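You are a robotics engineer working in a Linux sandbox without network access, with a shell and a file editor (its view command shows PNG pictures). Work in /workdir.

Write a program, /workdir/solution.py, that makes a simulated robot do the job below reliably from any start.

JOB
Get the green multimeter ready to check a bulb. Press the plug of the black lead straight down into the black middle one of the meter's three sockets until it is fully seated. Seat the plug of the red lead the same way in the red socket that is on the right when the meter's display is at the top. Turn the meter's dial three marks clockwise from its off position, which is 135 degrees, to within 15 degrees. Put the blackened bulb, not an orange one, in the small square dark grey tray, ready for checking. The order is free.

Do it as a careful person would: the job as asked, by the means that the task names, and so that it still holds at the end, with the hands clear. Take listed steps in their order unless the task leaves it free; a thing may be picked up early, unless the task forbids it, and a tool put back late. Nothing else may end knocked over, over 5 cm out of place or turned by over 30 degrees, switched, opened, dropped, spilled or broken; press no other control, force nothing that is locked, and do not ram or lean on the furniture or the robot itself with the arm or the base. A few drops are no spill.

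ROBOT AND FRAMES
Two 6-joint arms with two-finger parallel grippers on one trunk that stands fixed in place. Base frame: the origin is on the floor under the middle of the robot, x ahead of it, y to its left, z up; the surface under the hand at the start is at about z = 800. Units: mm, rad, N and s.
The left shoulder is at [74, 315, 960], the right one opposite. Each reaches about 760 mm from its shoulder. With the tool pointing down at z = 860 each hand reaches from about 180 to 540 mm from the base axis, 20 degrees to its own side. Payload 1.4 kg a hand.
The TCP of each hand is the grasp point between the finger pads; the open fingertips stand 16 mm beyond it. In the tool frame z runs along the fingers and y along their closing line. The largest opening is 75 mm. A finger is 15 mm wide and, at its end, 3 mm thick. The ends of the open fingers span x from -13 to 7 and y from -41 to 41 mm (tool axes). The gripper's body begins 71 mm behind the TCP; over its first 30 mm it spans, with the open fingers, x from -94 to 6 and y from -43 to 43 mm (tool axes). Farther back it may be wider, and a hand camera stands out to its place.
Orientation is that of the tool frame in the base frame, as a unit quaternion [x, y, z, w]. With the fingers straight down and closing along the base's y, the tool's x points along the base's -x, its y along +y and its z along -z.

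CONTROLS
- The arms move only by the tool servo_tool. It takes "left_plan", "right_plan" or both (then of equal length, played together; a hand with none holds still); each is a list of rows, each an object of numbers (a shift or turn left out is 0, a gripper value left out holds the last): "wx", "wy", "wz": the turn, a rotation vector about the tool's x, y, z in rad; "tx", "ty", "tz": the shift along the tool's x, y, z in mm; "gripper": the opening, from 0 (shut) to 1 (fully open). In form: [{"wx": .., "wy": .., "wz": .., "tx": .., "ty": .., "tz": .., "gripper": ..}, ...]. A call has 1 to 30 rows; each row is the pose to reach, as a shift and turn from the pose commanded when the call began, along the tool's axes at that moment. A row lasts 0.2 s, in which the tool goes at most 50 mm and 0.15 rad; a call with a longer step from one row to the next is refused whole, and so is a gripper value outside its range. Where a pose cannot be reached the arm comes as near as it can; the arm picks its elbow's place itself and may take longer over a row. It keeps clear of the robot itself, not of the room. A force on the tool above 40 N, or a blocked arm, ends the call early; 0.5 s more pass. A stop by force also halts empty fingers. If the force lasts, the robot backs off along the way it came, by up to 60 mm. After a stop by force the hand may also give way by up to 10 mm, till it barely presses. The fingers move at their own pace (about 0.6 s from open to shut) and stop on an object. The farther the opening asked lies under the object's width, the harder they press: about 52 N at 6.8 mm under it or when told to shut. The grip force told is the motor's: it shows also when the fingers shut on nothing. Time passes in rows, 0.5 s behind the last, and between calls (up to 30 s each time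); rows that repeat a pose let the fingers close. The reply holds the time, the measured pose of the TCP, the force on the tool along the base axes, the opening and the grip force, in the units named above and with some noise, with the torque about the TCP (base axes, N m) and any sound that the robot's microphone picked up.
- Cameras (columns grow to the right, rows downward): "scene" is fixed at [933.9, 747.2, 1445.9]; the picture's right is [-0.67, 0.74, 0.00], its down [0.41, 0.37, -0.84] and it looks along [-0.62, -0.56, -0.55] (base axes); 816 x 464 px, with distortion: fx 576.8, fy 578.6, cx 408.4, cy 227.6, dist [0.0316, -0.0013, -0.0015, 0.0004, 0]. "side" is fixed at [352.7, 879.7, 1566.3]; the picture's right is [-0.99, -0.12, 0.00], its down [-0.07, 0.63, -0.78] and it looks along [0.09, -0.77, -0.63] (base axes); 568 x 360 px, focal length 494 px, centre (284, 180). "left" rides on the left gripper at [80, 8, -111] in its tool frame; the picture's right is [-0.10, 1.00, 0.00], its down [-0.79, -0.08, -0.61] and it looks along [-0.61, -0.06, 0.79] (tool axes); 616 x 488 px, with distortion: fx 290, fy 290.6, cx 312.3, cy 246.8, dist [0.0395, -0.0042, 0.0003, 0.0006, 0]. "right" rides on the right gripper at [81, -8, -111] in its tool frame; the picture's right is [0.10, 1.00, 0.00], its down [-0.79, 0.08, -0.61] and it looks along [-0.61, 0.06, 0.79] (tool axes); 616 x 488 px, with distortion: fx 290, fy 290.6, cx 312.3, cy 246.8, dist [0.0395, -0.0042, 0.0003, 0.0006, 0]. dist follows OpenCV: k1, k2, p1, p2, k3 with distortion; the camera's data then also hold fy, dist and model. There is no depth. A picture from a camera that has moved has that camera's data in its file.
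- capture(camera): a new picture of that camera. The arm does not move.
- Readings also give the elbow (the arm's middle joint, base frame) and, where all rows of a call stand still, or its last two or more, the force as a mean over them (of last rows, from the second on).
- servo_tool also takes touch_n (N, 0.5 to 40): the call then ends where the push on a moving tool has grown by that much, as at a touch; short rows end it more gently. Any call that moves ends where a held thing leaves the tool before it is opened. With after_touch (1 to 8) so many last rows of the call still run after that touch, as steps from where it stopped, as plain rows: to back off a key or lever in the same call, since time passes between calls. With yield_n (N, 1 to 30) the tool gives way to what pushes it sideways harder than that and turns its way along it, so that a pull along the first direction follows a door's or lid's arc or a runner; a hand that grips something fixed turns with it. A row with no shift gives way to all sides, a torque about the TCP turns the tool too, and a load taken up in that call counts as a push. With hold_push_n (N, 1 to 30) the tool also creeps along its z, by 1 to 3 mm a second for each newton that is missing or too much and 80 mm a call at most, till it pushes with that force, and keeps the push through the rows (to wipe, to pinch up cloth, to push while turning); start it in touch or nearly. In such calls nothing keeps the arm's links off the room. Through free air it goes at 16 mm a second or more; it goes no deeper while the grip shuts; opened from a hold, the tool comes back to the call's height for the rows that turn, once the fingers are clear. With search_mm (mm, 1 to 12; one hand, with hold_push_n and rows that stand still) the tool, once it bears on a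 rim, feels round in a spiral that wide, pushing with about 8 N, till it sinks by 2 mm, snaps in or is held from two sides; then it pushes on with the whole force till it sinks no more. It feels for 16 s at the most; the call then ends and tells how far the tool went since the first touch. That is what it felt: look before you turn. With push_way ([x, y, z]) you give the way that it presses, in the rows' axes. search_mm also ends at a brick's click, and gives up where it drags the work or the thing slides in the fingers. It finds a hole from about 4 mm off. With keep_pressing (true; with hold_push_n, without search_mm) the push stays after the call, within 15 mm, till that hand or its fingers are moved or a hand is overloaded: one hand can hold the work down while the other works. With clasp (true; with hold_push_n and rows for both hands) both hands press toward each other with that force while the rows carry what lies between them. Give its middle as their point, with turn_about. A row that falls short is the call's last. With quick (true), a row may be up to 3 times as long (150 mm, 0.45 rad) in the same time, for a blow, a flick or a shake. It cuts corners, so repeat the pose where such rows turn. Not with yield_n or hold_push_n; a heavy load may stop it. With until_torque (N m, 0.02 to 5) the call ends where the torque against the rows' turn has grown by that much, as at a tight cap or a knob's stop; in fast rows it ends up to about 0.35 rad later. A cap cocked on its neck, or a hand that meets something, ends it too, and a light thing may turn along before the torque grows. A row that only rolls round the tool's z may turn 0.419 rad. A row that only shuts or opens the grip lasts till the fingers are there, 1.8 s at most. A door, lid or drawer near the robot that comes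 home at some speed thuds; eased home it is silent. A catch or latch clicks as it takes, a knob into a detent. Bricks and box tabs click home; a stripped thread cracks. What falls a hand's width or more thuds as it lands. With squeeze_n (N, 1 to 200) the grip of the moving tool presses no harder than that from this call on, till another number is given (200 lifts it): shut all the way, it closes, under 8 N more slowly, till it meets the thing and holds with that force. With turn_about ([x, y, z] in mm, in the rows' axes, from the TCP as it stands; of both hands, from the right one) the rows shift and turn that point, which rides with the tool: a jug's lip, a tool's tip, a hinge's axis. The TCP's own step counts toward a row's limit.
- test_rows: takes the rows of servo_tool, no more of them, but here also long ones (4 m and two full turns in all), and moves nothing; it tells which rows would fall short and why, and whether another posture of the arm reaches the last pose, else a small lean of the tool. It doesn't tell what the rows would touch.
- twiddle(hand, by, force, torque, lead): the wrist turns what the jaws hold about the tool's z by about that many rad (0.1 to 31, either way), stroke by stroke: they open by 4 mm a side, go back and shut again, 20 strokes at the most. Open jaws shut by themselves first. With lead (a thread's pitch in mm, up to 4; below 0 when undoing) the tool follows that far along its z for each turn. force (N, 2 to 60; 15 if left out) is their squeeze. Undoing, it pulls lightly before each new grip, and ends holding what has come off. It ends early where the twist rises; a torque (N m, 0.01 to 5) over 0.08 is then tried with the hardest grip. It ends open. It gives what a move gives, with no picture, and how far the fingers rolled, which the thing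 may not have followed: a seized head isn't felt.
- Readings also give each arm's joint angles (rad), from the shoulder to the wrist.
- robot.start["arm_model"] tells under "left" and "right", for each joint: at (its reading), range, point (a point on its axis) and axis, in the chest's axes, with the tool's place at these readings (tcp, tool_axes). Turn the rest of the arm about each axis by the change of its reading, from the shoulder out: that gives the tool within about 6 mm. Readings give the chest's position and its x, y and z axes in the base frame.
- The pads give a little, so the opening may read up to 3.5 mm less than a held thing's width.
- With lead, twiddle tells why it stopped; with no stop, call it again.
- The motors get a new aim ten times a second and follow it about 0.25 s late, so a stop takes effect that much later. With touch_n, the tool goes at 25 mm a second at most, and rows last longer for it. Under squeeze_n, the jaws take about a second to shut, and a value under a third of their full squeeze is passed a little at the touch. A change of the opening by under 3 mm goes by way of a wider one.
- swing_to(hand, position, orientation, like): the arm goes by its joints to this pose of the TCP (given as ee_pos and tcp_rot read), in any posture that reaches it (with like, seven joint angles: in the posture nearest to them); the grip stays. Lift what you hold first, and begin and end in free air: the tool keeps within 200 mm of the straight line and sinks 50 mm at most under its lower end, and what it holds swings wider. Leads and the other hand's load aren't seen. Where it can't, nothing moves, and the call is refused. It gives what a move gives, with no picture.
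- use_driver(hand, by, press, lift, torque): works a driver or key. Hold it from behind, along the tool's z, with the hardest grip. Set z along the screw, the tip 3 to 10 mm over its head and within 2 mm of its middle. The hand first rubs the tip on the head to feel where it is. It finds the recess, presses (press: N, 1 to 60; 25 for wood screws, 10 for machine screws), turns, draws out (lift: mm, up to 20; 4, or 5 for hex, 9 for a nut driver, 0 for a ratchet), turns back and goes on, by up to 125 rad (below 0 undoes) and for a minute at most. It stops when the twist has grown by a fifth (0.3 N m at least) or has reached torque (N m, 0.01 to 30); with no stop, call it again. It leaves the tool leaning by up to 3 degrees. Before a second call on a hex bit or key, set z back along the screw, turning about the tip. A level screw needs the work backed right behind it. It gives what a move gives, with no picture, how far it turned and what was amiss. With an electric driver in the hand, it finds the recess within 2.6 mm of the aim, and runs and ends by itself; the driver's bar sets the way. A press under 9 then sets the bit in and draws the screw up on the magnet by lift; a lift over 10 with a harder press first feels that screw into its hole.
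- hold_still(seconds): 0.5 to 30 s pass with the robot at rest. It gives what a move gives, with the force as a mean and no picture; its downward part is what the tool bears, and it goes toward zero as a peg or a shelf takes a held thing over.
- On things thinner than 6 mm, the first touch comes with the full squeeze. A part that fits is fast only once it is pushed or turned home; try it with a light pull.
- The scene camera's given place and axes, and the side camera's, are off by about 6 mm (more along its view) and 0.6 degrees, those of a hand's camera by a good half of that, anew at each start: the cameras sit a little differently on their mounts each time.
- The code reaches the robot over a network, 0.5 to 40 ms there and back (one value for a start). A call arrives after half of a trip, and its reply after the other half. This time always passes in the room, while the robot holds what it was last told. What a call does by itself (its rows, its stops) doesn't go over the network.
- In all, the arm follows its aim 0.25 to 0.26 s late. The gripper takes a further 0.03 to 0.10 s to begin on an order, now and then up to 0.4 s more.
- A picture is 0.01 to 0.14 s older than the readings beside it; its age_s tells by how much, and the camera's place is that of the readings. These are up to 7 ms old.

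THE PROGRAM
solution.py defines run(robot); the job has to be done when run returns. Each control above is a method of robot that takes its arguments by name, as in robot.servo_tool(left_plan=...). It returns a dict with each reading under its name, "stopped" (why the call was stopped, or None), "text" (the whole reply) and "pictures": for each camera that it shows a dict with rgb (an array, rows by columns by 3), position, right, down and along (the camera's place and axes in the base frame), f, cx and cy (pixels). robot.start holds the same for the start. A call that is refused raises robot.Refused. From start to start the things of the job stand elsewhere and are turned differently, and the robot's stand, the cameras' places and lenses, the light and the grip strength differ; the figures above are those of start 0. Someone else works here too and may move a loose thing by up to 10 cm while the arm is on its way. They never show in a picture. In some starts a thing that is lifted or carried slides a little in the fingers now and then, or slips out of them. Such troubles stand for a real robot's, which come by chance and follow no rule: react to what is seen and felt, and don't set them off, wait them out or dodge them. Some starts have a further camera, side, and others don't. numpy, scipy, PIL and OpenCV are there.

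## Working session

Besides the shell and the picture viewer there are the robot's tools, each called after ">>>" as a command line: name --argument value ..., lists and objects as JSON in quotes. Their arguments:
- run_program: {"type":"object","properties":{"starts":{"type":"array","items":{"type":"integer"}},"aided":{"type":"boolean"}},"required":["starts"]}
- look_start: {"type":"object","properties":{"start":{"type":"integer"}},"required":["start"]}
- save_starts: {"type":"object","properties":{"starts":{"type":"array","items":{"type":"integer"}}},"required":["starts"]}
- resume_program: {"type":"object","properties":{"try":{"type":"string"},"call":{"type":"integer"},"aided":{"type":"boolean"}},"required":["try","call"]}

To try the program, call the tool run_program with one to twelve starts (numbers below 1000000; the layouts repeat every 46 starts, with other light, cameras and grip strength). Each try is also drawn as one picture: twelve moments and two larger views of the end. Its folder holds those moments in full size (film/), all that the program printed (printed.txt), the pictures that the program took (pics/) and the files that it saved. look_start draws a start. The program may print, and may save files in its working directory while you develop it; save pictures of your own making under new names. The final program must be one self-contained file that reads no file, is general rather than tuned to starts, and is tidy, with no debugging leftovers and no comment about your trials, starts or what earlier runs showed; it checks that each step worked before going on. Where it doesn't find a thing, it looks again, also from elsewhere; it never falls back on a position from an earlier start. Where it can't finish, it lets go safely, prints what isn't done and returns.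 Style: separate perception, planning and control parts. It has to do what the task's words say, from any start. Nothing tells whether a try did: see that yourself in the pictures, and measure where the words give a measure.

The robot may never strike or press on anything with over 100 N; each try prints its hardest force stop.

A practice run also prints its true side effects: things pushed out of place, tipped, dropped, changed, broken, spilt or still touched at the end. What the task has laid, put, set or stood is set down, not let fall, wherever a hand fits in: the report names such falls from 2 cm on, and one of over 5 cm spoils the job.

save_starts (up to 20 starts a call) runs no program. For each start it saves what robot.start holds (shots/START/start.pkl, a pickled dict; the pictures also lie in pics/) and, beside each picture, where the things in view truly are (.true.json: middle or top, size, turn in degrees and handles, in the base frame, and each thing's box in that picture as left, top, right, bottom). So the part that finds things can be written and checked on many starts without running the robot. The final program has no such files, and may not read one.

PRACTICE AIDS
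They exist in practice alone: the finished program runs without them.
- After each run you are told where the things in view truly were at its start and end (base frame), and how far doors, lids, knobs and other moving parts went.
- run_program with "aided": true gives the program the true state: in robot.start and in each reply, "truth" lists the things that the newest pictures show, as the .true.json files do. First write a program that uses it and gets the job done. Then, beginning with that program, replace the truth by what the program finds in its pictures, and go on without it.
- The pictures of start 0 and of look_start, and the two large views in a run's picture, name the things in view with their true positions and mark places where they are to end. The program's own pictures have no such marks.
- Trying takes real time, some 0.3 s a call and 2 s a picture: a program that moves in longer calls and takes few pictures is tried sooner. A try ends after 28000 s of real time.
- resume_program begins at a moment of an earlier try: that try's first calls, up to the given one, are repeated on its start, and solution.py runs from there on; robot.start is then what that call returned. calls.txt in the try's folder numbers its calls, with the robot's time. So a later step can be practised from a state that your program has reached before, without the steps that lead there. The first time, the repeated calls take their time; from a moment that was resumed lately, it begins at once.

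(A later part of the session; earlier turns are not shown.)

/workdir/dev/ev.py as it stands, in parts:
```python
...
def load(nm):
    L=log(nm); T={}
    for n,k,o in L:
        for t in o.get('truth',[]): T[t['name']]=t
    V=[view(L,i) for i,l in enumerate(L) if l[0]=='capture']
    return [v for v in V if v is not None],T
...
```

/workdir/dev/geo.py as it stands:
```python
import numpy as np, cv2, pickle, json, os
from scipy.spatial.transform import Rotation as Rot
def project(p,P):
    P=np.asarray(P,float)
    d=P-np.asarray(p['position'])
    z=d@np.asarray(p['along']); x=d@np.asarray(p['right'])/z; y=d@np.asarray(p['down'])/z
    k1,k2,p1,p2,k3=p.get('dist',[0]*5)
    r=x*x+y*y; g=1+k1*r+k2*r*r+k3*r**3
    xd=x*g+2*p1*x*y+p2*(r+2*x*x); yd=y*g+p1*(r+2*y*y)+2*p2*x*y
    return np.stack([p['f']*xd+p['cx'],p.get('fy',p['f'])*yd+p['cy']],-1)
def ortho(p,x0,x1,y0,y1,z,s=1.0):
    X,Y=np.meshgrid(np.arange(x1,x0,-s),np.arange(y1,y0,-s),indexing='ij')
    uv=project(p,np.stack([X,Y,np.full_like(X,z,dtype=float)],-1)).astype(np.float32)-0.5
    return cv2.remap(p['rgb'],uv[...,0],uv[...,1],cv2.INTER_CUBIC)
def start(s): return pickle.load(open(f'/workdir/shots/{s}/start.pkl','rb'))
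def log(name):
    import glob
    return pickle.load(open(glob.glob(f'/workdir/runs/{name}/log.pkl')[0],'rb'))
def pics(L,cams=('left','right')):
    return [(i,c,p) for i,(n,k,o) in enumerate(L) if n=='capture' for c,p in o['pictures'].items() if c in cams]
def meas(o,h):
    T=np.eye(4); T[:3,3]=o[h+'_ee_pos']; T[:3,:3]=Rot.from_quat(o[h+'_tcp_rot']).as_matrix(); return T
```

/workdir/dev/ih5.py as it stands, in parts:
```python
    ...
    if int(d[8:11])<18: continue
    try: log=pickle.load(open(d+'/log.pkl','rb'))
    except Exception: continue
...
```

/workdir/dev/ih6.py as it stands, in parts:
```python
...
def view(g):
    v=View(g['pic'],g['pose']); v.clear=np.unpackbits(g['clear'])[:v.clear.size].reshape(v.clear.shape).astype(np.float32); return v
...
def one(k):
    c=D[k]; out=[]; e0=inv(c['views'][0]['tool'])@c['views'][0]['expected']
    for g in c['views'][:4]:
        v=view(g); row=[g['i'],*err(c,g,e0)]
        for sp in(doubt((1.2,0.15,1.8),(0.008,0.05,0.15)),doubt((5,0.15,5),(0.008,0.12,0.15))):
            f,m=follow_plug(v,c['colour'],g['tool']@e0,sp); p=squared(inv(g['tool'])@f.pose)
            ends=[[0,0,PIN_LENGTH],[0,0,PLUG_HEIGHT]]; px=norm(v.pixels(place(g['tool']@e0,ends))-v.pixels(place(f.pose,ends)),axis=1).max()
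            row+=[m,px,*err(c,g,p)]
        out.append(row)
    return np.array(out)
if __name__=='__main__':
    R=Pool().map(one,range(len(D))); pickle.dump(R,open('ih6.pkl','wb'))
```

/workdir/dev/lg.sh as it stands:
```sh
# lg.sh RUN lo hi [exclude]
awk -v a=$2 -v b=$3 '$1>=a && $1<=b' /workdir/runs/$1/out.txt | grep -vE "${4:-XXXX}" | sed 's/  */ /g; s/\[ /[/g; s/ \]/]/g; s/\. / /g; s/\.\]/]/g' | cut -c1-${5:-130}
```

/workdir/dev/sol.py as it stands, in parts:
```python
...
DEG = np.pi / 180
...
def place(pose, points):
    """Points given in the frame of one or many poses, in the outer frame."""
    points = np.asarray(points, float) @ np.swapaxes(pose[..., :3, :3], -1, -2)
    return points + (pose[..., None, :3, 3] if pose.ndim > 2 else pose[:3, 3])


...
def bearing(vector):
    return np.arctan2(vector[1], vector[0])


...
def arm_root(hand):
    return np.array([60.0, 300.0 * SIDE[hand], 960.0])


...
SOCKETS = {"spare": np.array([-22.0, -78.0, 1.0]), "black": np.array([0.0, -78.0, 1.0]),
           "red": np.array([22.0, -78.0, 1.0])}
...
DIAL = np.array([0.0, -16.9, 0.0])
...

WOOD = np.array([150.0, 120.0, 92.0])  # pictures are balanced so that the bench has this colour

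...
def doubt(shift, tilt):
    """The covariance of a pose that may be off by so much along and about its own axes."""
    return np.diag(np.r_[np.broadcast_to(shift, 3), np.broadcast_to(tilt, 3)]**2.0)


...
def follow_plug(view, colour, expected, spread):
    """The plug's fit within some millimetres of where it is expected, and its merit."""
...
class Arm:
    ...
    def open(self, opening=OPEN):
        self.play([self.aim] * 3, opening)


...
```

```bash
cd /workdir/dev; sh lg.sh 029_start1160 30 330 "settled\|meter fit\|aim\|landed\|sighting\|follow\|spot_" 200 | grep -v "probe\|plug" ; sh lg.sh 029_start1182 120 178 "settled\|meter fit\|aim\|landed\|sighting\|follow\|spot_" 260
```

```text
30 meter fit 38 1.0 [3.1 0.9 -1.4 -0.4 0.2 -0.3]
30 spot_bulb 1 0.7 [574 -104 812 -5 -2 92] 0.35 [688 31 850 9 -2 -126]
31 settled [0.3 -0.5 0.6]
32 meter fit 30 1.0 [2.1 -0.3 -0.6 -0.4 -0.4 0.1]
32 spot_bulb 1 0.53 [575 -106 814 -10 12 103] 0.32 [685 24 850 -2 6 -131]
33 settled [-0.3 0.6 1.3]
34 grip right 23.8 12.2
36 TRUE blackened bulb [415.0, -19.0, 846.0] -150.0 80
37 meter fit 186 0.93 [0.5 -0.1 1.9 -0.2 -0.1 0.1]
38 TRUE blackened bulb [415.0, -17.0, 817.0] -150.0 81
38 settled [-0.8 -0.1 -2.8]
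44 meter fit 51 0.96 [-3.2 0 -0.1 0.9 -0.5 0.1]
44 spot_tray 1 0.78 [405 -8 810 0 0 -0]
45 spot_tray 1 0.77 [667 41 810 0 0 -0]
47 meter fit 176 0.9 [-0.4 -1.8 2 -0.1 -0.3 -0]
47 spot_tray 1 0.7 [694 83 810 0 0 84]
49 meter fit 177 0.89 [3.2 2.3 1.5 0 -0.2 0.2]
49 spot_tray 1 0.65 [712 97 810 0 0 -0]
50 spot_tray 1 1.02 [396 -18 810 0 0 -0]
52 meter fit 117 0.91 [-4.9 1.6 -6.6 0.6 0.8 0.1]
52 spot_tray 1 0.5 [555 94 810 0 0 85]
54 meter fit none
54 spot_tray 1 0.99 [404 -16 810 0 0 -0]
56 meter fit 66 0.99 [-0.8 1.5 -2.5 0.6 -0.2 0.5]
56 spot_tray 1 0.42 [701 -143 810 0 0 47]
58 meter fit 96 0.95 [4.7 2.2 1.4 0.7 -0.3 0.2]
58 spot_tray 1 0.98 [408 -16 810 0 0 87]
60 meter fit 196 0.95 [-2.9 -2.3 1.6 -0 -0.1 -0.4]
60 spot_tray 1 0.68 [683 67 810 0 0 86]
60 STEP set_dial
63 mount left 0.92 [84.8 7.5 -114.3]
64 meter fit 167 0.89 [-7.9 -6.1 -8 3.2 0.6 3.4]
64 dial -3
66 meter fit 153 0.92 [3.5 6.4 -11.4 1.7 -0.8 0.1]
66 dial -3
66 stroke left 60 11 lean 50
68 meter fit 156 0.84 [-2.5 -4.9 12.3 -1.5 0.8 0]
69 settled [-1.5 0.3 -2.1]
70 meter fit 143 0.79 [1.7 -0.6 0.3 -0 -0 -0]
73 settled [1.2 -0.9 4.3]
74 grip left 39.4 28.8
75 reply stopped in row 5 (left hand): the held thing left the tool; the commanded pose is now the measured one
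80 spot meter [618.3 37.6 832.9 0.4 1.8 88.8] 0.61
82 meter fit 184 0.9 [-6.5 -12.4 -0.6 0 0.3 -2.7]
82 dial None
84 meter fit 170 0.92 [-2.1 0.1 0.7 0.1 -0.2 -0]
84 dial None
86 meter fit 172 0.85 [-0.6 -4.9 0.1 -0.1 0.1 0.1]
86 dial -2
86 stroke left 60 11 lean 50
88 meter fit 147 0.86 [0.6 4.1 -1.1 0.4 -0.5 0.1]
90 settled [-0.5 -0.9 -1.5]
91 meter fit 143 0.78 [0.6 -0.2 0.7 0 0.1 -0]
94 settled [-1 -0.9 -3.7]
95 grip left 39.8 29.8
96 TRUE green multimeter [566.0, 90.0, 819.0] 111.0 0
97 TRUE green multimeter [559.0, 96.0, 819.0] 114.0 0
102 spot meter [553.1 90.8 834.8 -0.7 2.1 114.3] 0.57
104 meter fit 194 0.95 [-10.6 -11.1 -1.6 0.4 -0.1 -2.2]
104 dial 25
104 stroke left 60 7 lean 35
106 meter fit 158 0.94 [-1 1 -0.5 -0.2 -0.2 0.2]
108 settled [1.4 -0.6 1.6]
109 meter fit 162 0.9 [0.6 -0.3 0.1 0 -0.2 0]
110 settled [1.1 0.3 -0.7]
111 reply heard: click
111 grip left 7.7 39.8
112 reply heard: click
116 meter fit 179 0.92 [-2.3 1.9 0.6 -0.2 0.6 -2.5]
116 dial 88
116 stroke left 28 4 lean 35
118 meter fit 157 0.93 [0 1.6 -0.7 0.2 -0.5 -0.1]
119 settled [1.4 0.7 -0.8]
120 meter fit 142 0.9 [0.4 -0.2 0.8 0.1 -0.2 0.2]
123 settled [0.4 0.7 -0]
124 grip left 7.8 30.1
125 reply heard: click
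131 meter fit 171 0.94 [-1.1 0.7 -0.8 -0.3 -0.2 0.3]
131 dial 135
133 meter fit 173 0.96 [-0.4 -0.2 0 -0.1 -0 0.1]
136 meter fit 140 0.93 [1.9 1.7 -0.1 0.6 0 -0.2]
138 meter fit 177 0.94 [1.9 -0.3 -0.1 0 0.3 -0]
140 meter fit 168 0.88 [-2.7 -0.6 -0.3 -0.1 -0.2 -0.1]
140 follow red 0.97 65 1.0 [-1.1 -1 0.2 0.2 -0.5 0.9]
141 settled [0.4 0.6 0]
142 meter fit 116 0.77 [-0.9 0.1 -0.2 -0.1 -0.4 0.3]
142 follow red 0.96 62 0.97 [0.4 -0.2 -0.8 -0.2 0.5 -0.2]
145 settled [0.9 -0.1 -0.7]
146 meter fit none
146 follow red 0.81 49 0.83 [1.1 -0.6 0.2 -0.6 -1.6 0.2]
147 grip left 9.0 51.5
149 meter fit none
149 sighting 0.99 [-0.6 -0.2 0.5 -0.1 -0.2 -0.9]
149 follow red 0.77 32 0.91 [-1 -0.2 0.6 -0.1 -0.3 -0.8]
153 meter fit 71 0.87 [-1.5 -3.2 1.2 -0.4 0.5 0.3]
153 sighting 0.67 [0.1 -0.3 0.1 -0.2 -0.7 -0.3]
154 settled [-0.6 -1.7 2]
155 meter fit 84 0.82 [0 -0.4 -0.2 -0.2 0.3 0.2]
155 sighting 0.79 [-0.3 -0.2 0.1 -0.2 0.5 -0.8]
157 settled [-0.1 -1.1 0.3]
158 meter fit 84 0.79 [0.9 -0.5 -0.2 -0 0 0.1]
158 sighting 0.71 [0.4 -0.3 0 -0.2 -0.8 -2.2]
158 aim [0 0 -1]
164 landed [-1.5 0.3 -0.9]
166 meter fit 85 0.77 [0.3 2.4 -1 0.2 0.1 -0.2]
166 pressed [0.1 0.4 -1.5]
171 settled [0.6 0.4 3.3]
172 meter fit 82 0.83 [1.5 1.6 -0.3 0 0.1 0.6]
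172 sighting 0.64 [0.1 -0.2 0.1 -0.2 -0.4 -1.8]
172 aim [1.7 -0.5 -1.5]
178 landed [-0.4 -0.6 -1.9]
180 meter fit 83 0.75 [-1.8 -1.7 -0.5 -0.1 0.3 -1.2]
180 pressed [1.5 0.4 -7.9]
181 reply heard: snap
182 meter fit 76 0.67 [-0.7 0.8 -1.9 0.4 -0 -1.6]
182 pushed 12 True -14.05
184 meter fit 79 0.69 [-0.4 1.9 -2.4 0.7 -0.3 -1.6]
184 pushed 15 False -14.42
190 meter fit 164 0.91 [-4.8 0.3 0.8 0 0.5 -1.8]
193 meter fit 97 0.87 [4.2 0.1 -5.6 0.2 -2.4 0.2]
195 meter fit 113 0.96 [-0.6 -2.2 -0.8 -0.2 0.6 -0.1]
197 meter fit 94 0.98 [-3 2 2.2 0.4 -0 -0.6]
199 meter fit 80 0.98 [1.9 -3.8 -1.2 0.1 0.5 0.5]
199 righting [527 260 802 -75 10 -8] [539 307 800 -3 1 -25]
201 meter fit 120 0.92 [-0.8 0.8 1.1 0 -0.1 -0.2]
201 follow black 0.82 49 0.83 [0.6 1.3 0.3 1.3 -1.1 -0.2]
202 settled [0.8 0.4 -0.3]
203 meter fit 65 0.94 [-3.9 0.1 -1.1 -0.3 0.1 0.8]
203 follow black 0.77 50 0.85 [1.9 1.8 -0.7 1 -1 -1.2]
205 settled [0.1 0.8 -0.5]
206 meter fit 44 0.83 [1.9 1.3 0.6 -0.1 -0.5 -0]
206 follow black 0.67 45 0.82 [0.7 0.4 -0.2 0.2 0.7 0.5]
208 grip left 5.4 31.1
213 settled [-0.2 0.2 -1.2]
214 settled [0.1 -0.2 -0.1]
215 settled [0.6 -0.8 1.6]
216 meter fit 86 0.74 [-2.2 -0.6 -0.5 0.2 -0.2 -0.2]
216 follow black 0.35 14 0.24 [-9.3 1.6 -5.1 -17.5 0.4 2.6]
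220 settled [1.4 0.2 0.7]
221 meter fit none
221 follow black 0.21 10 0.19 [2.9 4.4 -1 4.3 2.9 -3.2]
222 settled [-0.1 -0.4 -0.4]
223 meter fit none
223 follow black 0.22 11 0.2 [1.3 3.1 -0.4 3.3 0.3 0.1]
224 grip left 0.0 35.9
230 meter fit 119 0.91 [0 1.1 0 0.3 -0.2 -0.7]
232 meter fit none
232 righting [531 292 800 -74 13 -12] [548 339 800 0 0 -30]
234 meter fit 127 0.93 [0.8 -2.2 -0.5 0.1 0.2 0.3]
234 follow black 0.91 54 0.92 [0.9 -0.2 -3.1 1.1 -0.6 0.1]
235 settled [-0.4 0.9 -1.3]
236 meter fit 59 0.91 [-3.3 0.8 -0.4 -0.3 0.2 0]
236 follow black 0.8 48 0.83 [0 -0.5 0.1 0.8 -0.2 -0.5]
239 settled [0.1 -0.3 0.9]
240 meter fit 43 0.8 [2.1 0 -0.1 -0.1 -0.4 -0.3]
240 follow black 0.71 47 0.82 [0.4 1.5 -0.5 0.9 -0.8 0.3]
242 grip left 5.4 31.5
247 settled [0.1 1.1 -2.5]
248 settled [0.8 0.8 0.4]
249 settled [-1.2 -0.3 -1.5]
250 meter fit 74 0.62 [-2.2 0 0.7 0.4 -0.2 -0]
250 follow black 0.82 48 0.91 [5 -2.7 -2 -15.6 -0.7 2.1]
252 settled [1.1 -1 1.4]
253 meter fit none
253 follow black 0.93 48 0.98 [0.4 -1.2 -0.3 -1.4 -2.2 -0]
254 settled [0.3 -0.2 0.1]
255 meter fit none
255 follow black 0.95 51 0.96 [0.4 -0.1 -0.4 4.5 -0.7 0.3]
256 grip left 9.0 51.6
258 meter fit none
258 sighting 0.98 [-0.1 -0.2 0.8 -0.3 -0 -0.8]
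258 follow black 0.79 30 0.97 [-0.2 -0.2 0.9 -0.3 -0.1 -1.1]
262 meter fit 49 0.84 [1.1 -1.4 -0.2 -0.2 1.3 -0.1]
262 sighting 0.74 [0.2 -0.1 0.7 -0 -0.4 -0.4]
263 settled [0.5 0.2 0.1]
264 meter fit 66 0.75 [0.7 -1.3 -0.4 -0.2 0.4 0.1]
264 sighting 0.78 [0.4 -0.2 0.7 -0.2 -0.7 -1.2]
265 settled [-0.3 -0.5 -1.3]
266 meter fit 68 0.69 [-0.6 0.3 0 -0.1 0.1 -0.1]
266 sighting 0.78 [0.3 -0.1 0.6 -0.1 -0.5 -0.1]
266 aim [0 0 -1]
272 landed [-0.8 1.3 -1.9]
274 meter fit 69 0.71 [1.7 0.6 0.7 0.7 -0.6 0.1]
274 pressed [1.4 -0.2 -3.2]
278 settled [0.1 0.2 -1.3]
279 meter fit 74 0.72 [0.5 -1.3 0.2 0.2 -0.1 0.1]
279 sighting 0.78 [0.3 -0.1 0.7 -0.1 -0.6 -0.2]
279 aim [2.7 0.1 -3.2]
285 landed [-0.3 -1.8 -1.4]
287 meter fit 71 0.67 [0.1 4.1 -0.8 0.3 0 -0.2]
287 pressed [2.5 0.1 -9.2]
288 reply heard: snap
289 meter fit 71 0.62 [2.3 5.1 -3.9 0.7 -0.4 -0.3]
289 pushed 12 True -13.68
291 meter fit 71 0.63 [2.7 5.9 -2.9 0.7 -0.4 -0.3]
291 pushed 15 False -15.44
295 STEP return_meter
297 meter fit 157 0.92 [0.1 5.1 0.1 0.4 0.1 0.1]
297 dial 135
297 stroke left 28 10 lean 45
299 meter fit 134 0.77 [1.6 -1.4 -0.1 -0.5 0.3 0.4]
301 settled [0.7 -0.8 2]
302 meter fit 136 0.8 [-1.2 1.1 -0.1 0 0.1 -0.1]
305 settled [-0.2 0.9 0.3]
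306 grip left 7.8 30.0
307 TRUE green multimeter [617.0, 44.0, 820.0] 112.0 0
312 spot meter [610.7 39.3 835.9 0.1 2.7 112.5] 0.61
314 meter fit 164 0.89 [-12.2 -11.5 1.3 -0 -0 -2.7]
314 dial 135
314 STEP set_dial
316 meter fit 147 0.89 [0.1 -1.1 -1.1 0.1 -0.2 0.1]
316 dial 135
316 STEP return_meter
316 STEP tray_bulb
320 meter fit 151 0.96 [3.7 1.9 2.4 -0.5 -0.4 0.3]
322 meter fit none
322 spot_tray 1 0.88 [419 -23 810 0 0 86]
121 TRUE red lead plug [654.0, 46.0, 852.0] 75.0 4
121 landed [0.3 0.4 -1.9]
123 meter fit 74 0.77 [0.5 1.7 -1.8 0.3 0.2 0.1]
123 pressed [-0.4 0.4 -6.4]
124 TRUE red lead plug [652.0, 47.0, 840.0] 76.0 3
124 reply heard: snap
125 meter fit 68 0.65 [0.8 4.3 -5.5 1 -0.2 -0]
125 pushed 12 True -13.35
126 reply stopped in row 16 (left hand): the arm was blocked; the commanded pose is now the measured one
127 meter fit 70 0.67 [0.3 -1 0.3 -0.1 -0.2 -0.4]
127 pushed 15 False -13.4
131 STEP seat_plug black
133 meter fit 141 0.88 [-2.6 2 0.1 0.2 0.2 -0.3]
134 spot_plug black 1 0.93 [474 374 800 -1 1 43] 0.91 [474 375 801 -1 1 43]
136 meter fit 84 0.87 [-0.3 1.9 -2.8 0.2 0 0.3]
138 meter fit none
138 spot_plug black 2 0.91 [478 373 803 -1 -2 44] 0.91 [477 373 804 -0 -0 44]
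138 plug grasp lean 45 skew 0 trail 0 tail 44
140 meter fit none
140 follow black 0.96 61 0.95 [2.1 -2.5 -1 1.2 -0.8 -0.1]
142 settled [-1.2 0.3 -1.8]
143 meter fit none
143 follow black 0.95 58 0.95 [-0.6 -0 -0.7 -0.5 -0 -0.4]
144 settled [-0.9 -0.4 -0.7]
145 meter fit none
145 follow black 0.92 50 0.89 [2.4 0.4 -0.8 -0 -2.3 0]
146 grip left 9.0 49.8
148 meter fit none
148 sighting 0.9 [0.1 -0.2 0.4 -0.3 -0.4 -0.2]
148 follow black 0.77 27 0.9 [-0 -0.2 0.5 -0.3 -0.4 -0.2]
149 TRUE black lead plug [488.0, 376.0, 940.0] 131.0 3
150 TRUE black lead plug [639.0, 72.0, 954.0] 80.0 6
151 TRUE black lead plug [633.0, 36.0, 954.0] 74.0 6
152 TRUE black lead plug [648.0, 27.0, 886.0] 73.0 7
153 meter fit 39 0.81 [-0.1 -1 0.7 -0.6 0.3 -0.1]
153 sighting 0.67 [1.2 -0 -0 -0 -1.7 -0.6]
154 TRUE black lead plug [648.0, 25.0, 860.0] 73.0 7
155 TRUE black lead plug [649.0, 23.0, 869.0] 73.0 6
156 TRUE black lead plug [647.0, 25.0, 861.0] 73.0 7
156 settled [-1.3 0.6 -4.4]
157 meter fit 54 0.79 [0.2 -1.4 0.4 -0.1 0.2 0.2]
157 sighting 0.53 [-0.9 -0.1 0.3 -0.1 0.9 -0.2]
159 TRUE black lead plug [652.0, 23.0, 868.0] 73.0 6
160 TRUE black lead plug [650.0, 24.0, 859.0] 73.0 6
160 settled [-0.3 -0.3 -0.9]
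161 meter fit 55 0.82 [0.3 0 -0.5 0.1 -0 -0.1]
161 sighting 0.57 [-0.8 -0.1 0.1 -0.1 1.3 0]
161 aim [0 0 -1]
166 TRUE black lead plug [652.0, 24.0, 851.0] 73.0 6
166 landed [1.6 -0.5 -2.6]
168 meter fit 65 0.76 [0.4 1 -1.4 0.3 -0 0.1]
168 pressed [2.1 0.1 -8]
169 TRUE black lead plug [652.0, 23.0, 842.0] 73.0 6
169 reply stopped in row 7 (left hand): the arm was blocked; the commanded pose is now the measured one
170 meter fit 59 0.69 [-0.1 -0.4 0.4 0.1 0.1 -0.1]
170 pushed 12 False -11.92
171 reply heard: snap stopped in row 23 (left hand): the arm was blocked; the commanded pose is now the measured one
172 meter fit 62 0.7 [-0.5 -1 -0.1 -0 0.2 -0]
172 pushed 15 True -13.89
173 reply stopped in row 23 (left hand): the arm was blocked; the commanded pose is now the measured one
174 meter fit 60 0.67 [-0.7 -1.1 -0.2 0.1 0.3 0.1]
174 pushed 18 False -13.87
178 STEP seat_plug red
178 STEP seat_plug black
178 STEP return_meter
178 STEP set_dial
```

```bash
cd /workdir/dev; python - <<'E'
from sol import *
import pickle,glob,re,collections
L=pickle.load(open('lays.pkl','rb'))
R=collections.defaultdict(list)
for f in sorted(glob.glob('../runs/0[12]*_start*/out.txt')):
    run=int(f.split('/')[2][:3]); st=int(f.split('/')[2][9:])
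    if run<18: continue
    b=0; c='r'
    for l in open(f):
        if 'STEP seat_plug' in l: c=l.split()[-1][0]
        if 'pressed' in l: b=0
        if 'was blocked' in l: b+=1
        m=re.search(r'pushed (\d+) (\w+)',l)
        if m and (m[2]=='True' or m[1]=='30'): R[st%46].append(c+m[1]+('' if m[2]=='True' else 'X')+'b'*b)
rows=[]
for s,o in L.items():
    d=norm((place(o['meter'],[SOCKETS['red'],SOCKETS['black'],DIAL])-arm_root('left'))[:,:2],axis=1)
    rows.append((d[:2].max(),s,d.round(),round(bearing(o['meter'][:,0])/DEG)))
for r in sorted(rows)[::-1][:20]: print(r[1:],' '.join(R[r[1]]))
print([round(r[0]) for r in sorted(rows)])
E
for n in 019 020 021 022 027 028; do python fin.py $n 2>/dev/null| awk '{if (($1%46)==10) print}' ; done
```

```text
(10, array([687., 694., 637.]), 89) r12 r15 r12 r15b r12 r15 r12 r15b r12 r15 r12 r15 r12 r15 r12 r15 r12 b12 r12 b12
(20, array([679., 672., 730.]), -103) r12 r15 r12 r15 r12 r15 r12 r15 r12 r15 r12 r15
(32, array([628., 636., 579.]), 86) r12 r15b r12 r15b r12 b15bb
(14, array([623., 633., 579.]), 86) r12b r15bb r30Xbbbbb r15b r18bb r30Xbbbbb r30Xbb r30Xb r12 r15 r15bb r18bbb r12 b15b r12 b30X b30X b30X b30X b30X b12
(6, array([598., 583., 540.]), 7) r12 r15 r12 r15 r12 r15 r12 b12
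(28, array([596., 592., 532.]), 39) r12 r15 r12 r15
(17, array([574., 583., 528.]), 86) r12 b12
(12, array([577., 581., 521.]), 71) r12 r15 r12 r15
(13, array([572., 554., 522.]), 2) r12 b15 r12 b12
(22, array([541., 550., 497.]), 93) r12 r15 r12 r15 r18 r22 r30X r30X r30X r30X r12 b12b b15b r12 b12 r12 b12
(26, array([550., 546., 486.]), 52) r12 r15 r12 r15
(34, array([539., 519., 548.]), -63) r12 r15 r12 r15 r12 r15 r12 r15
(11, array([536., 516., 493.]), -17) r15 r18 r12 r15 r12 r15 r30X r12 r15 r30X r15 b12 b12 r12 b12 r12 b12
(7, array([532., 512., 488.]), -16) r12 r15 r12 r15 r12 r15 r12 r15
(8, array([531., 518., 470.]), 17) r12 r15 r12 r15 r12 b12 r12 b12
(30, array([530., 521., 577.]), -103) r12 r15 r12 r15 r12 r15 r12 r15 r12 r15 r12 r15 r12 r15 r12 r15
(19, array([517., 525., 469.]), 73) 
(27, array([517., 497., 524.]), -71) r12 r15 r12 r15 r12 r15 r12 r15 r12 r15 r12 r15
(31, array([515., 497., 538.]), -77) r12 r15 r12 r15 r12 b12
(23, array([491., 476., 524.]), -88) r12 r15 r12 r15
[333, 394, 413, 451, 452, 461, 472, 475, 479, 480, 482, 491, 515, 517, 525, 530, 531, 532, 536, 539, 550, 550, 572, 581, 583, 596, 598, 633, 636, 679, 694]
654  r(22,-77,841) b(-0,-78,841) bulb 18/815 gmeter 7/3 stray 0/0 bprobe 31/-7 rprobe 1/-1
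654  r(23,-79,841) b(1,-78,841) bulb 13/815 gmeter 12/7 stray 0/0 bprobe 14/-3 rprobe 6/-5
1022  r(22,-78,841) b(-0,-79,841) bulb 17/815 gmeter 20/3 stray 0/0 bprobe 28/6 rprobe 4/-4
1114  r(22,-78,841) b(-0,-78,841) bulb 11/815 gmeter 3/1 stray 0/0 bprobe 29/-4 rprobe 3/-3
```

```bash
cd /workdir/runs; for r in $(ls -d 0[12]*_start* | awk -F'start' '{if ($2%46==10) print}'); do echo "== $r"; grep "TRUE green multimeter\|stroke\|dial \|left the tool" $r/out.txt | cut -c1-60 | sed 's/TRUE green multimeter/M/; s/\.0//g; s/stroke left/S/' | tr -s ' ' | tr '\n' ';' | cut -c1-700; echo; done
```

```text
== 014_start102
4 M [624, 43, 819] 89 0;52 STEP the dial is not set;57 dial -3;57 S 60 4 lean 50;70 dial 42;70 SETBACK the dial is out of reach;72 STEP the dial is not set;74 dial None;76 dial 42;76 SETBACK the dial is out of reach;78 STEP the dial is not set;80 dial 42;80 SETBACK the dial is out of reach;82 STEP the dial is not set;84 dial 42;84 SETBACK the dial is out of reach;90 dial 42;90 stroke right 28 11 lean 50;107 dial 44;107 stroke right 28 10 lean 50;114 M [538, 42, 819] 91 0;122 dial 45;

== 017_start102
4 M [624, 43, 819] 89 0;52 STEP the dial is not set;57 dial -3;59 dial -3;59 S 60 11 lean 50;68 reply stopped in row 3 (left hand): the held thing lef;75 dial -2;75 S 60 11 lean 50;84 M [565, 97, 819] 90 0;85 M [558, 104, 819] 90 0;92 dial -1;92 S 60 4 lean 30;105 dial 44;105 S 28 7 lean 50;120 dial 137;314 dial 136;314 S 28 10 lean 45;321 M [614, 45, 819] 89 0;328 dial 135;328 STEP the dial is not set;330 dial 136;

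== 019_start654
61 STEP the dial is not set;66 dial -3;71 dial -4;71 S 60 11 lean 50;79 dial -2;79 S 60 10 lean 50;95 dial 0;95 S 60 4 lean 30;108 dial 44;108 S 28 7 lean 50;124 dial 136;413 dial 137;413 S 28 10 lean 50;429 dial 136;429 STEP the dial is not set;431 dial 136;

== 021_start654
4 M [624, 43, 819] 89 0;58 STEP the dial is not set;63 dial -3;68 dial -4;68 S 60 10 lean 50;76 dial -3;76 S 60 10 lean 50;86 M [557, 87, 819] 92 0;93 dial -1;93 S 60 7 lean 50;106 dial 89;106 S 28 4 lean 30;119 dial 136;554 dial 136;554 S 28 10 lean 50;563 M [629, 49, 820] 92 0;570 dial 136;570 STEP the dial is not set;572 dial 136;

== 022_start654
4 M [624, 43, 819] 89 0;59 STEP the dial is not set;64 dial -4;69 dial None;74 dial -4;74 S 60 11 lean 50;83 M [568, 96, 819] 94 0;84 M [561, 102, 819] 94 0;91 dial -1;91 S 60 7 lean 50;96 dial -2;96 S 60 7 lean 50;110 dial 90;110 S 28 4 lean 30;124 dial 136;247 dial 136;247 S 28 10 lean 45;254 M [620, 54, 819] 96 0;261 dial 136;261 STEP the dial is not set;263 dial 137;

== 027_start1022
4 M [624, 43, 819] 89 0;62 STEP the dial is not set;67 dial -4;69 dial -3;69 S 60 11 lean 50;77 M [569, 96, 819] 92 0;78 M [562, 102, 819] 92 0;85 dial -1;85 S 60 4 lean 30;100 dial 44;100 SETBACK the dial is out of reach;102 STEP the dial is not set;104 dial 44;104 S 60 4 lean 50;119 dial 89;119 S 28 4 lean 30;133 dial 136;166 M [554, 102, 819] 93 0;253 M [546, 103, 819] 94 0;264 dial 136;264 S 28 10 lean 45;271 M [607, 48, 820] 92 0;278 dial 135;278 STEP the dial is not set;280 dial 136;

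== 028_start1114
4 M [624, 43, 819] 89 0;56 dial -3;61 dial None;66 dial -4;66 S 60 11 lean 50;73 M [570, 97, 819] 92 0;74 M [564, 103, 819] 92 0;81 dial -1;81 S 60 4 lean 30;94 dial 44;94 S 60 4 lean 50;109 dial 90;109 S 28 4 lean 30;124 dial 137;298 dial 137;298 S 28 10 lean 50;306 dial 136;306 S 28 10 lean 50;316 M [627, 43, 819] 89 0;323 dial 137;325 dial 137;

== 029_start1160
4 M [624, 43, 819] 89 0;64 dial -3;66 dial -3;66 S 60 11 lean 50;75 reply stopped in row 5 (left hand): the held thing lef;82 dial None;84 dial None;86 dial -2;86 S 60 11 lean 50;96 M [566, 90, 819] 111 0;97 M [559, 96, 819] 114 0;104 dial 25;104 S 60 7 lean 35;116 dial 88;116 S 28 4 lean 35;131 dial 135;297 dial 135;297 S 28 10 lean 45;307 M [617, 44, 820] 112 0;314 dial 135;316 dial 135;
```

```bash
cd /workdir/dev; sh lg.sh 029_start1172 133 185 "meter fit\|aim\|landed" 200 | grep -v probe; sh lg.sh 029_start1218 126 175 "meter fit\|aim\|landed\|settled" 200 | grep -v probe
```

```text
134 meter fit none
134 spot_plug black 2 0.9 [737 225 801 1 8 -129] 0.89 [738 225 801 1 8 -129]
134 SETBACK there is no way to grip the black plug
134 righting [737 225 801 1 8 -129] [596 221 800 -0 -0 -144]
136 meter fit none
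136 follow black 0.87 62 0.84 [-2.4 -2 0.2 1.4 1.7 2.4]
137 settled [-0.9 1 -0.1]
138 meter fit none
138 follow black 0.9 64 0.9 [0.6 2.2 -0.6 -0.7 -0.8 0.2]
139 settled [-0.3 0.7 0.5]
140 meter fit none
140 follow black 0.68 46 0.81 [0.4 0.1 0.2 -1.2 2 1.5]
143 settled [0.1 1 0.8]
145 grip left 9.4 27.4
147 TRUE black lead plug [716.0, 221.0, 888.0] -60.0 9
148 TRUE black lead plug [640.0, 223.0, 893.0] -54.0 4
149 TRUE black lead plug [588.0, 220.0, 895.0] -50.0 1
150 TRUE black lead plug [578.0, 220.0, 895.0] -49.0 1
151 TRUE black lead plug [575.0, 219.0, 822.0] -49.0 0
151 settled [-2 1 -0.2]
152 TRUE black lead plug [576.0, 218.0, 816.0] -49.0 0
152 settled [-0.6 0.7 0.8]
153 settled [0.1 1.6 0.8]
153 plug grasp lean 33 skew 0 trail 180 tail 216
154 meter fit none
154 follow black 0.81 35 0.85 [2.5 -2.7 -0.8 -3.4 2.3 0.2]
155 settled [-0.3 -0.4 0.6]
156 meter fit none
156 follow black 0.66 27 0.63 [2.7 -0.7 3.9 2.9 0 -0.1]
159 settled [-0.6 0.3 2.5]
160 meter fit none
160 follow black 0.68 24 0.62 [7.1 -1.1 4.5 -2.8 0.1 -0.9]
161 grip left 9.0 54.0
163 meter fit none
163 sighting 0.29 [-1.8 -0.1 3.6 -0.1 -0.2 1]
163 follow black 0.43 6 0.29 [-0.6 -0.4 -0.2 -0.3 0.1 1.1]
164 TRUE black lead plug [573.0, 218.0, 830.0] -49.0 4
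165 meter fit none
165 sighting 0.28 [-2.6 0 6.3 0 -0.5 0]
165 follow black 0.53 7 0.44 [-0.6 -0.1 -1.7 -0 0.7 0.9]
166 TRUE black lead plug [573.0, 218.0, 946.0] -49.0 3
167 TRUE black lead plug [558.0, 67.0, 948.0] -89.0 4
168 TRUE black lead plug [557.0, 67.0, 871.0] -89.0 4
169 meter fit 36 0.78 [1.5 -0 0.5 -0.4 0 0]
169 sighting 0.29 [-3.8 0 8.1 0 0.2 -0]
170 TRUE black lead plug [557.0, 66.0, 859.0] -90.0 4
170 settled [0.6 0.6 0.1]
171 meter fit 38 0.76 [-0.1 -0.7 -1 -0.3 0 -0]
171 sighting 0.23 [0.8 -0.1 -1.5 -0.1 0.3 0.6]
174 settled [0.5 0.4 2.3]
175 meter fit 39 0.76 [0.4 -0.5 -0.6 -0.2 0.2 0.1]
175 sighting 0.22 [0.5 -0.2 -1.5 -0.1 0 1.6]
175 aim [2.2 0 -1]
180 landed [2.9 -0.8 7.3]
182 meter fit 41 0.75 [1 1 -0.4 0.3 0.2 -0.1]
182 pressed [-2.4 1.2 6.9]
126 meter fit none
126 spot_plug black 2 0.92 [736 222 802 -1 6 -132] 0.92 [736 222 802 -1 6 -132]
126 SETBACK there is no way to grip the black plug
126 righting [736 222 802 -1 6 -132] [595 219 800 -0 -0 -147]
128 meter fit none
128 follow black 0.93 57 0.9 [0.7 -1.2 0.9 0.3 1.1 1.6]
129 settled [0.2 -0.1 -0.8]
130 meter fit none
130 follow black 0.85 59 0.82 [0.5 -1.1 -0.4 0.5 1.7 -0]
132 settled [0 0.1 0.8]
133 meter fit none
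133 follow black 0.81 51 0.96 [-0.4 0.8 -1.4 0.8 -0.3 0.1]
135 grip left 9.0 34.4
137 TRUE black lead plug [716.0, 221.0, 889.0] -65.0 8
138 TRUE black lead plug [588.0, 218.0, 899.0] -53.0 3
140 TRUE black lead plug [581.0, 218.0, 821.0] -52.0 2
140 settled [0.3 0.6 -0.4]
141 settled [0.9 -0.2 1.3]
142 settled [0.3 0.8 0.7]
142 plug grasp lean 33 skew 0 trail 180 tail 213
143 meter fit none
143 follow black 0.81 37 0.88 [1.1 -0.3 -0.9 -3 1.6 -0.5]
144 settled [-0.4 -1.1 -0.5]
145 meter fit none
145 follow black 0.67 26 0.6 [5.1 -0.5 1.9 1.1 -2.1 0]
146 settled [0.2 0 0.7]
147 meter fit none
147 follow black 0.61 20 0.49 [3.1 -1.6 -3.5 -1.2 -3.2 -1.6]
148 grip left 8.9 54.3
150 meter fit none
150 sighting 0.52 [-3.7 -0.1 6.4 -0.2 -1.9 0.3]
150 follow black 0.68 16 0.84 [-0.3 -0.1 -0.4 -0.1 -2.5 0.3]
151 TRUE black lead plug [580.0, 217.0, 951.0] -52.0 3
152 TRUE black lead plug [554.0, 67.0, 948.0] -70.0 7
153 TRUE black lead plug [553.0, 66.0, 880.0] -70.0 7
154 meter fit 36 0.8 [1.3 -0.2 -0 -0.5 -0.1 0]
154 sighting 0.69 [-0.1 -0.1 -0.4 -0.1 -2.2 -0.6]
155 TRUE black lead plug [552.0, 68.0, 862.0] -70.0 7
155 settled [-0.6 1.2 0.2]
156 meter fit 45 0.78 [0.6 -1 -0.5 -0.2 -0 -0]
156 sighting 0.69 [0.1 -0.1 -0.3 -0.1 -2.7 -1.5]
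157 TRUE black lead plug [553.0, 67.0, 855.0] -70.0 7
157 settled [-1.4 -0.2 -0.2]
158 meter fit 51 0.82 [-0.4 0.2 0.2 0.1 0.2 -0.1]
158 sighting 0.64 [-0.5 -0.2 -0.4 -0.2 -1.7 -0.1]
158 aim [2.2 0 -1]
164 landed [0.5 -0.7 3.1]
166 meter fit 54 0.81 [1.8 -0.3 -1 0.2 0.1 0.2]
166 pressed [1.4 1.7 2.3]
169 settled [-0.9 -0.8 -1]
170 meter fit 49 0.8 [0.7 -0.7 -0.2 -0.1 0.1 0.1]
170 sighting 0.64 [-0.6 -0.1 -0.4 -0.2 -1.5 -0.9]
170 aim [4 -1 2.3]
```

```bash
cd /workdir/dev; cat > sb1.py <<'E'
from ih6 import *
import glob,re
def cases(d):
    try: txt=open(d+'/out.txt').read().split('\n')
    except: return []
    out=[]; right=False; cur=None
    for l in txt:
        if 'righting' in l: right=True
        elif 'SETBACK' in l: right=False; cur=None
        elif 'plug grasp' in l and right: cur=[]; right=False; name=l
        elif cur is not None and ' follow ' in l:
            cur.append(int(l.split()[0]))
            if len(cur)==3: out.append((name,cur)); cur=None
    if not out: return []
    log=pickle.load(open(d+'/log.pkl','rb')); res=[]
    for name,ii in out:
        G=[dict(pic=log[i][2]['pictures']['left'],**log[i][2]['dbg']) for i in ii]; c=G[0]['colour']
        T=[[t['centre'] for t in log[i][2].get('truth',[]) if t['name']==c+' lead plug'] for i in ii]
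        if not all(T): continue
        T=np.array(T)[:,0]; row=[]
        for mode in range(3):
            plug=G[0]['expected']; sp=doubt(3,(0.15,0.08,0.12)); H=[]; M=[]
            for g in G:
                f,m=follow_plug(view(g),c,plug,sp); M.append(m)
                if m>0.4:
                    plug=f.pose
                    if mode==1: sp=f.spread+doubt((1.2,2,1),(0.15,0.03,0.06))
                    if mode==2: sp=doubt((1,2,0.7),(0.15,0.03,0.06))
                H.append(place(plug,[10,0,16]))
            e=(H[2]-H[0])-(T[2]-T[0]); row.append([e@plug[:3,0],e[2],M[0],M[2]])
        res.append((d[8:].replace('start',''),c[0],name.split()[0],name.split()[4],name.split()[8],np.array(row)))
    return res
if __name__=='__main__':
    ds=[d for d in sorted(glob.glob('../runs/02*_start*')) if int(d[8:11])>=23]
    for r in sum(Pool().map(cases,ds),[]): print(*r[:5],' | '.join(f'{a:.1f} {b:.1f} ({m:.2f} {n:.2f})' for a,b,m,n in r[5]))
E
python sb1.py
```

```text
023_49 b 112 25 -180 5.0 0.9 (0.86 0.74) | 6.7 1.8 (0.86 0.75) | 6.9 1.7 (0.86 0.65)
023_49 b 139 29 180 5.4 2.3 (0.86 0.77) | 4.3 1.4 (0.86 0.75) | 4.2 1.9 (0.86 0.74)
023_53 r 52 33 0 5.1 -4.8 (0.73 0.87) | 1.8 -3.2 (0.73 0.78) | 0.6 -2.6 (0.73 0.79)
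024_49 r 55 25 0 -12.1 -16.4 (0.46 0.65) | 0.0 0.0 (0.46 0.30) | 0.0 0.0 (0.46 0.32)
024_51 r 80 13 -180 0.3 -1.0 (0.48 0.89) | 0.8 -0.4 (0.48 0.88) | 0.7 -0.5 (0.48 0.86)
024_51 b 197 21 0 1.4 -2.1 (0.82 0.77) | 0.7 -1.6 (0.82 0.76) | -0.4 -1.0 (0.82 0.72)
024_54 r 124 29 -180 8.5 -6.6 (0.39 0.48) | 8.5 -6.6 (0.39 0.48) | 8.5 -6.6 (0.39 0.48)
024_54 r 156 29 -180 13.5 -4.1 (0.51 0.56) | 2.5 1.6 (0.51 0.31) | 1.4 2.0 (0.51 0.22)
024_54 r 185 29 -180 4.7 -12.5 (0.42 0.49) | 0.8 0.0 (0.42 0.25) | 0.8 0.0 (0.42 0.11)
024_54 r 216 29 -180 8.8 -12.1 (0.35 0.53) | 5.2 -13.1 (0.35 0.51) | 6.6 -7.1 (0.35 0.38)
024_57 r 105 45 -180 2.7 3.2 (0.55 0.70) | 2.8 3.5 (0.55 0.66) | 3.0 1.2 (0.55 0.53)
024_57 r 134 45 -180 3.3 -0.3 (0.55 0.59) | 4.7 0.7 (0.55 0.57) | 3.6 0.7 (0.55 0.52)
025_49 r 58 25 0 -0.8 -0.2 (0.83 0.84) | -2.0 -0.3 (0.83 0.77) | -3.9 -0.3 (0.83 0.73)
025_49 r 90 25 0 2.4 -3.3 (0.24 0.88) | 2.5 -3.7 (0.24 0.75) | 0.2 -1.6 (0.24 0.80)
025_49 r 123 29 0 1.9 0.6 (0.62 0.76) | 1.0 2.8 (0.62 0.79) | 0.6 3.3 (0.62 0.76)
025_54 r 82 33 -180 1.5 -2.2 (0.84 0.78) | 1.2 -2.2 (0.84 0.69) | 1.4 -2.1 (0.84 0.68)
025_57 r 62 49 -180 3.5 2.5 (0.55 0.67) | 3.4 2.5 (0.55 0.66) | 1.3 2.1 (0.55 0.68)
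025_60 r 64 45 -180 5.7 -5.2 (0.60 0.45) | 4.7 2.0 (0.60 0.33) | 4.7 2.0 (0.60 0.30)
025_60 r 182 41 180 5.9 1.0 (0.56 0.24) | 5.9 1.0 (0.56 0.26) | 5.9 1.0 (0.56 0.20)
025_60 b 556 49 -180 -5.5 -2.8 (0.54 0.56) | -2.5 -1.9 (0.54 0.63) | -2.5 -1.1 (0.54 0.63)
026_48 r 107 29 0 1.1 -1.7 (0.74 0.83) | 0.0 -1.3 (0.74 0.58) | 2.7 3.3 (0.74 0.25)
026_49 r 60 25 0 0.5 -2.6 (0.90 0.87) | 0.2 -2.4 (0.90 0.86) | -0.1 -2.1 (0.90 0.86)
026_57 r 69 49 -180 4.9 -0.4 (0.60 0.66) | 4.2 -0.0 (0.60 0.64) | 2.0 -0.7 (0.60 0.60)
026_57 r 409 37 -180 1.8 -7.6 (0.36 0.22) | 1.8 -7.6 (0.36 0.21) | 1.8 -7.6 (0.36 0.19)
026_57 r 510 41 -180 -19.4 -5.3 (0.51 0.42) | -20.1 2.0 (0.51 0.37) | -20.1 2.0 (0.51 0.29)
026_57 r 559 33 -360 -0.7 -1.0 (0.29 0.32) | -0.7 -1.0 (0.29 0.32) | -0.7 -1.0 (0.29 0.32)
026_57 r 592 37 -360 4.9 -7.6 (0.40 0.69) | 6.3 -8.0 (0.40 0.61) | 3.3 -6.5 (0.40 0.49)
026_57 b 738 33 -180 1.5 -0.2 (0.75 0.78) | 1.3 0.3 (0.75 0.82) | 1.2 0.2 (0.75 0.81)
026_60 r 67 45 -180 6.0 2.4 (0.77 0.60) | 1.9 -0.2 (0.77 0.70) | 1.9 0.2 (0.77 0.63)
027_1022 b 199 41 0 -2.9 2.4 (0.84 0.91) | -1.4 1.5 (0.84 0.92) | -0.4 1.1 (0.84 0.91)
028_1114 b 238 45 0 -1.9 0.4 (0.85 0.95) | -0.7 -0.1 (0.85 0.93) | -0.6 -0.1 (0.85 0.93)
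028_1115 r 300 49 -180 2.8 1.9 (0.47 0.12) | 2.1 1.0 (0.47 0.08) | 2.1 1.0 (0.47 0.04)
028_1115 r 337 49 -180 0.0 0.0 (0.02 0.21) | 0.0 0.0 (0.02 0.21) | 0.0 0.0 (0.02 0.21)
028_1115 r 371 41 -180 0.0 0.0 (0.06 0.19) | 0.0 0.0 (0.06 0.19) | 0.0 0.0 (0.06 0.19)
028_1115 r 408 41 -180 0.4 3.1 (0.38 0.41) | 0.8 2.1 (0.38 0.16) | 0.8 2.1 (0.38 0.11)
028_1115 r 464 37 -360 -3.5 -12.0 (0.30 0.38) | -0.6 -10.3 (0.30 0.42) | -3.5 -12.0 (0.30 0.39)
028_1115 r 496 37 -360 0.0 0.0 (0.18 0.22) | 0.0 0.0 (0.18 0.22) | 0.0 0.0 (0.18 0.22)
028_1115 r 528 37 -360 0.0 0.0 (0.43 0.29) | 0.0 0.0 (0.43 0.10) | 0.0 0.0 (0.43 0.01)
028_1115 r 599 49 -180 0.0 0.0 (-0.00 0.18) | 0.0 0.0 (-0.00 0.18) | 0.0 0.0 (-0.00 0.18)
028_1115 r 630 29 -360 3.8 0.0 (0.45 0.33) | 3.8 0.0 (0.45 0.16) | 3.8 0.0 (0.45 0.06)
028_1115 r 662 25 -360 3.8 -5.0 (0.42 0.51) | 7.6 -8.9 (0.42 0.48) | 4.2 -2.7 (0.42 0.48)
028_1115 r 741 29 -180 0.0 0.0 (-0.00 0.10) | 0.0 0.0 (-0.00 0.10) | 0.0 0.0 (-0.00 0.10)
028_1115 r 772 29 -180 6.5 -5.0 (0.27 0.55) | 6.2 -4.1 (0.27 0.41) | 1.9 -1.0 (0.27 0.42)
028_1115 r 802 29 -180 0.9 0.0 (0.17 0.33) | 0.9 0.0 (0.17 0.33) | 0.9 0.0 (0.17 0.33)
028_1115 r 851 33 -360 0.0 0.0 (0.06 0.12) | 0.0 0.0 (0.06 0.12) | 0.0 0.0 (0.06 0.12)
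028_1115 r 883 33 -360 0.0 0.0 (0.20 0.06) | 0.0 0.0 (0.20 0.06) | 0.0 0.0 (0.20 0.06)
028_1115 r 913 29 -360 1.0 -2.5 (0.66 0.85) | 0.8 -2.8 (0.66 0.83) | -0.6 -2.5 (0.66 0.81)
028_1115 r 948 33 -360 0.0 0.0 (0.08 0.16) | 0.0 0.0 (0.08 0.16) | 0.0 0.0 (0.08 0.16)
028_1115 r 984 29 -180 12.0 -3.1 (0.04 0.41) | 12.0 -3.1 (0.04 0.41) | 12.0 -3.1 (0.04 0.41)
028_1115 r 1016 37 -360 0.0 0.0 (0.16 0.22) | 0.0 0.0 (0.16 0.22) | 0.0 0.0 (0.16 0.22)
028_1115 r 1048 33 -360 0.0 0.0 (0.12 0.17) | 0.0 0.0 (0.12 0.17) | 0.0 0.0 (0.12 0.17)
028_1115 r 1084 33 -360 0.0 0.0 (0.38 0.10) | 0.0 0.0 (0.38 0.10) | 0.0 0.0 (0.38 0.10)
028_1115 r 1117 25 -360 -1.2 -8.5 (0.28 0.41) | -1.2 -8.5 (0.28 0.41) | -1.2 -8.5 (0.28 0.41)
028_1115 r 1149 37 -360 0.0 0.0 (0.35 0.16) | 0.0 0.0 (0.35 0.16) | 0.0 0.0 (0.35 0.16)
028_1115 r 1182 33 -360 0.0 0.0 (0.02 0.19) | 0.0 0.0 (0.02 0.19) | 0.0 0.0 (0.02 0.19)
028_1115 r 1212 33 -360 0.0 0.0 (0.04 0.03) | 0.0 0.0 (0.04 0.03) | 0.0 0.0 (0.04 0.03)
028_1126 r 343 33 -180 0.0 0.0 (0.15 0.23) | 0.0 0.0 (0.15 0.23) | 0.0 0.0 (0.15 0.23)
028_1126 r 379 33 -180 0.0 -1.0 (0.13 0.19) | 0.0 -1.0 (0.13 0.19) | 0.0 -1.0 (0.13 0.19)
028_1126 r 655 33 0 2.1 0.0 (0.37 0.36) | 2.1 0.0 (0.37 0.36) | 2.1 0.0 (0.37 0.36)
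028_1126 r 742 29 -180 10.1 -2.9 (0.52 0.50) | 4.3 1.5 (0.52 0.35) | 7.6 3.0 (0.52 0.27)
029_1160 b 215 41 0 0.0 0.0 (0.35 0.22) | 0.0 0.0 (0.35 0.22) | 0.0 0.0 (0.35 0.22)
029_1160 b 249 41 0 1.4 0.4 (0.82 0.94) | 1.7 0.3 (0.82 0.93) | 1.6 0.3 (0.82 0.92)
029_1164 b 418 37 180 -8.0 -2.6 (0.62 0.70) | -6.4 -1.7 (0.62 0.62) | -5.7 -1.6 (0.62 0.61)
029_1164 b 493 37 180 9.6 3.0 (0.71 0.58) | 24.3 -4.1 (0.71 0.35) | 24.1 -4.0 (0.71 0.17)
029_1164 b 619 37 180 10.7 3.8 (0.74 0.61) | 19.8 -4.2 (0.74 0.23) | 19.7 -5.2 (0.74 0.23)
029_1172 b 153 33 180 10.7 8.0 (0.81 0.68) | -1.7 1.2 (0.81 0.71) | -1.0 1.6 (0.81 0.70)
029_1218 b 142 33 180 6.8 -0.7 (0.81 0.61) | 1.4 3.2 (0.81 0.62) | -0.5 1.8 (0.81 0.61)
```

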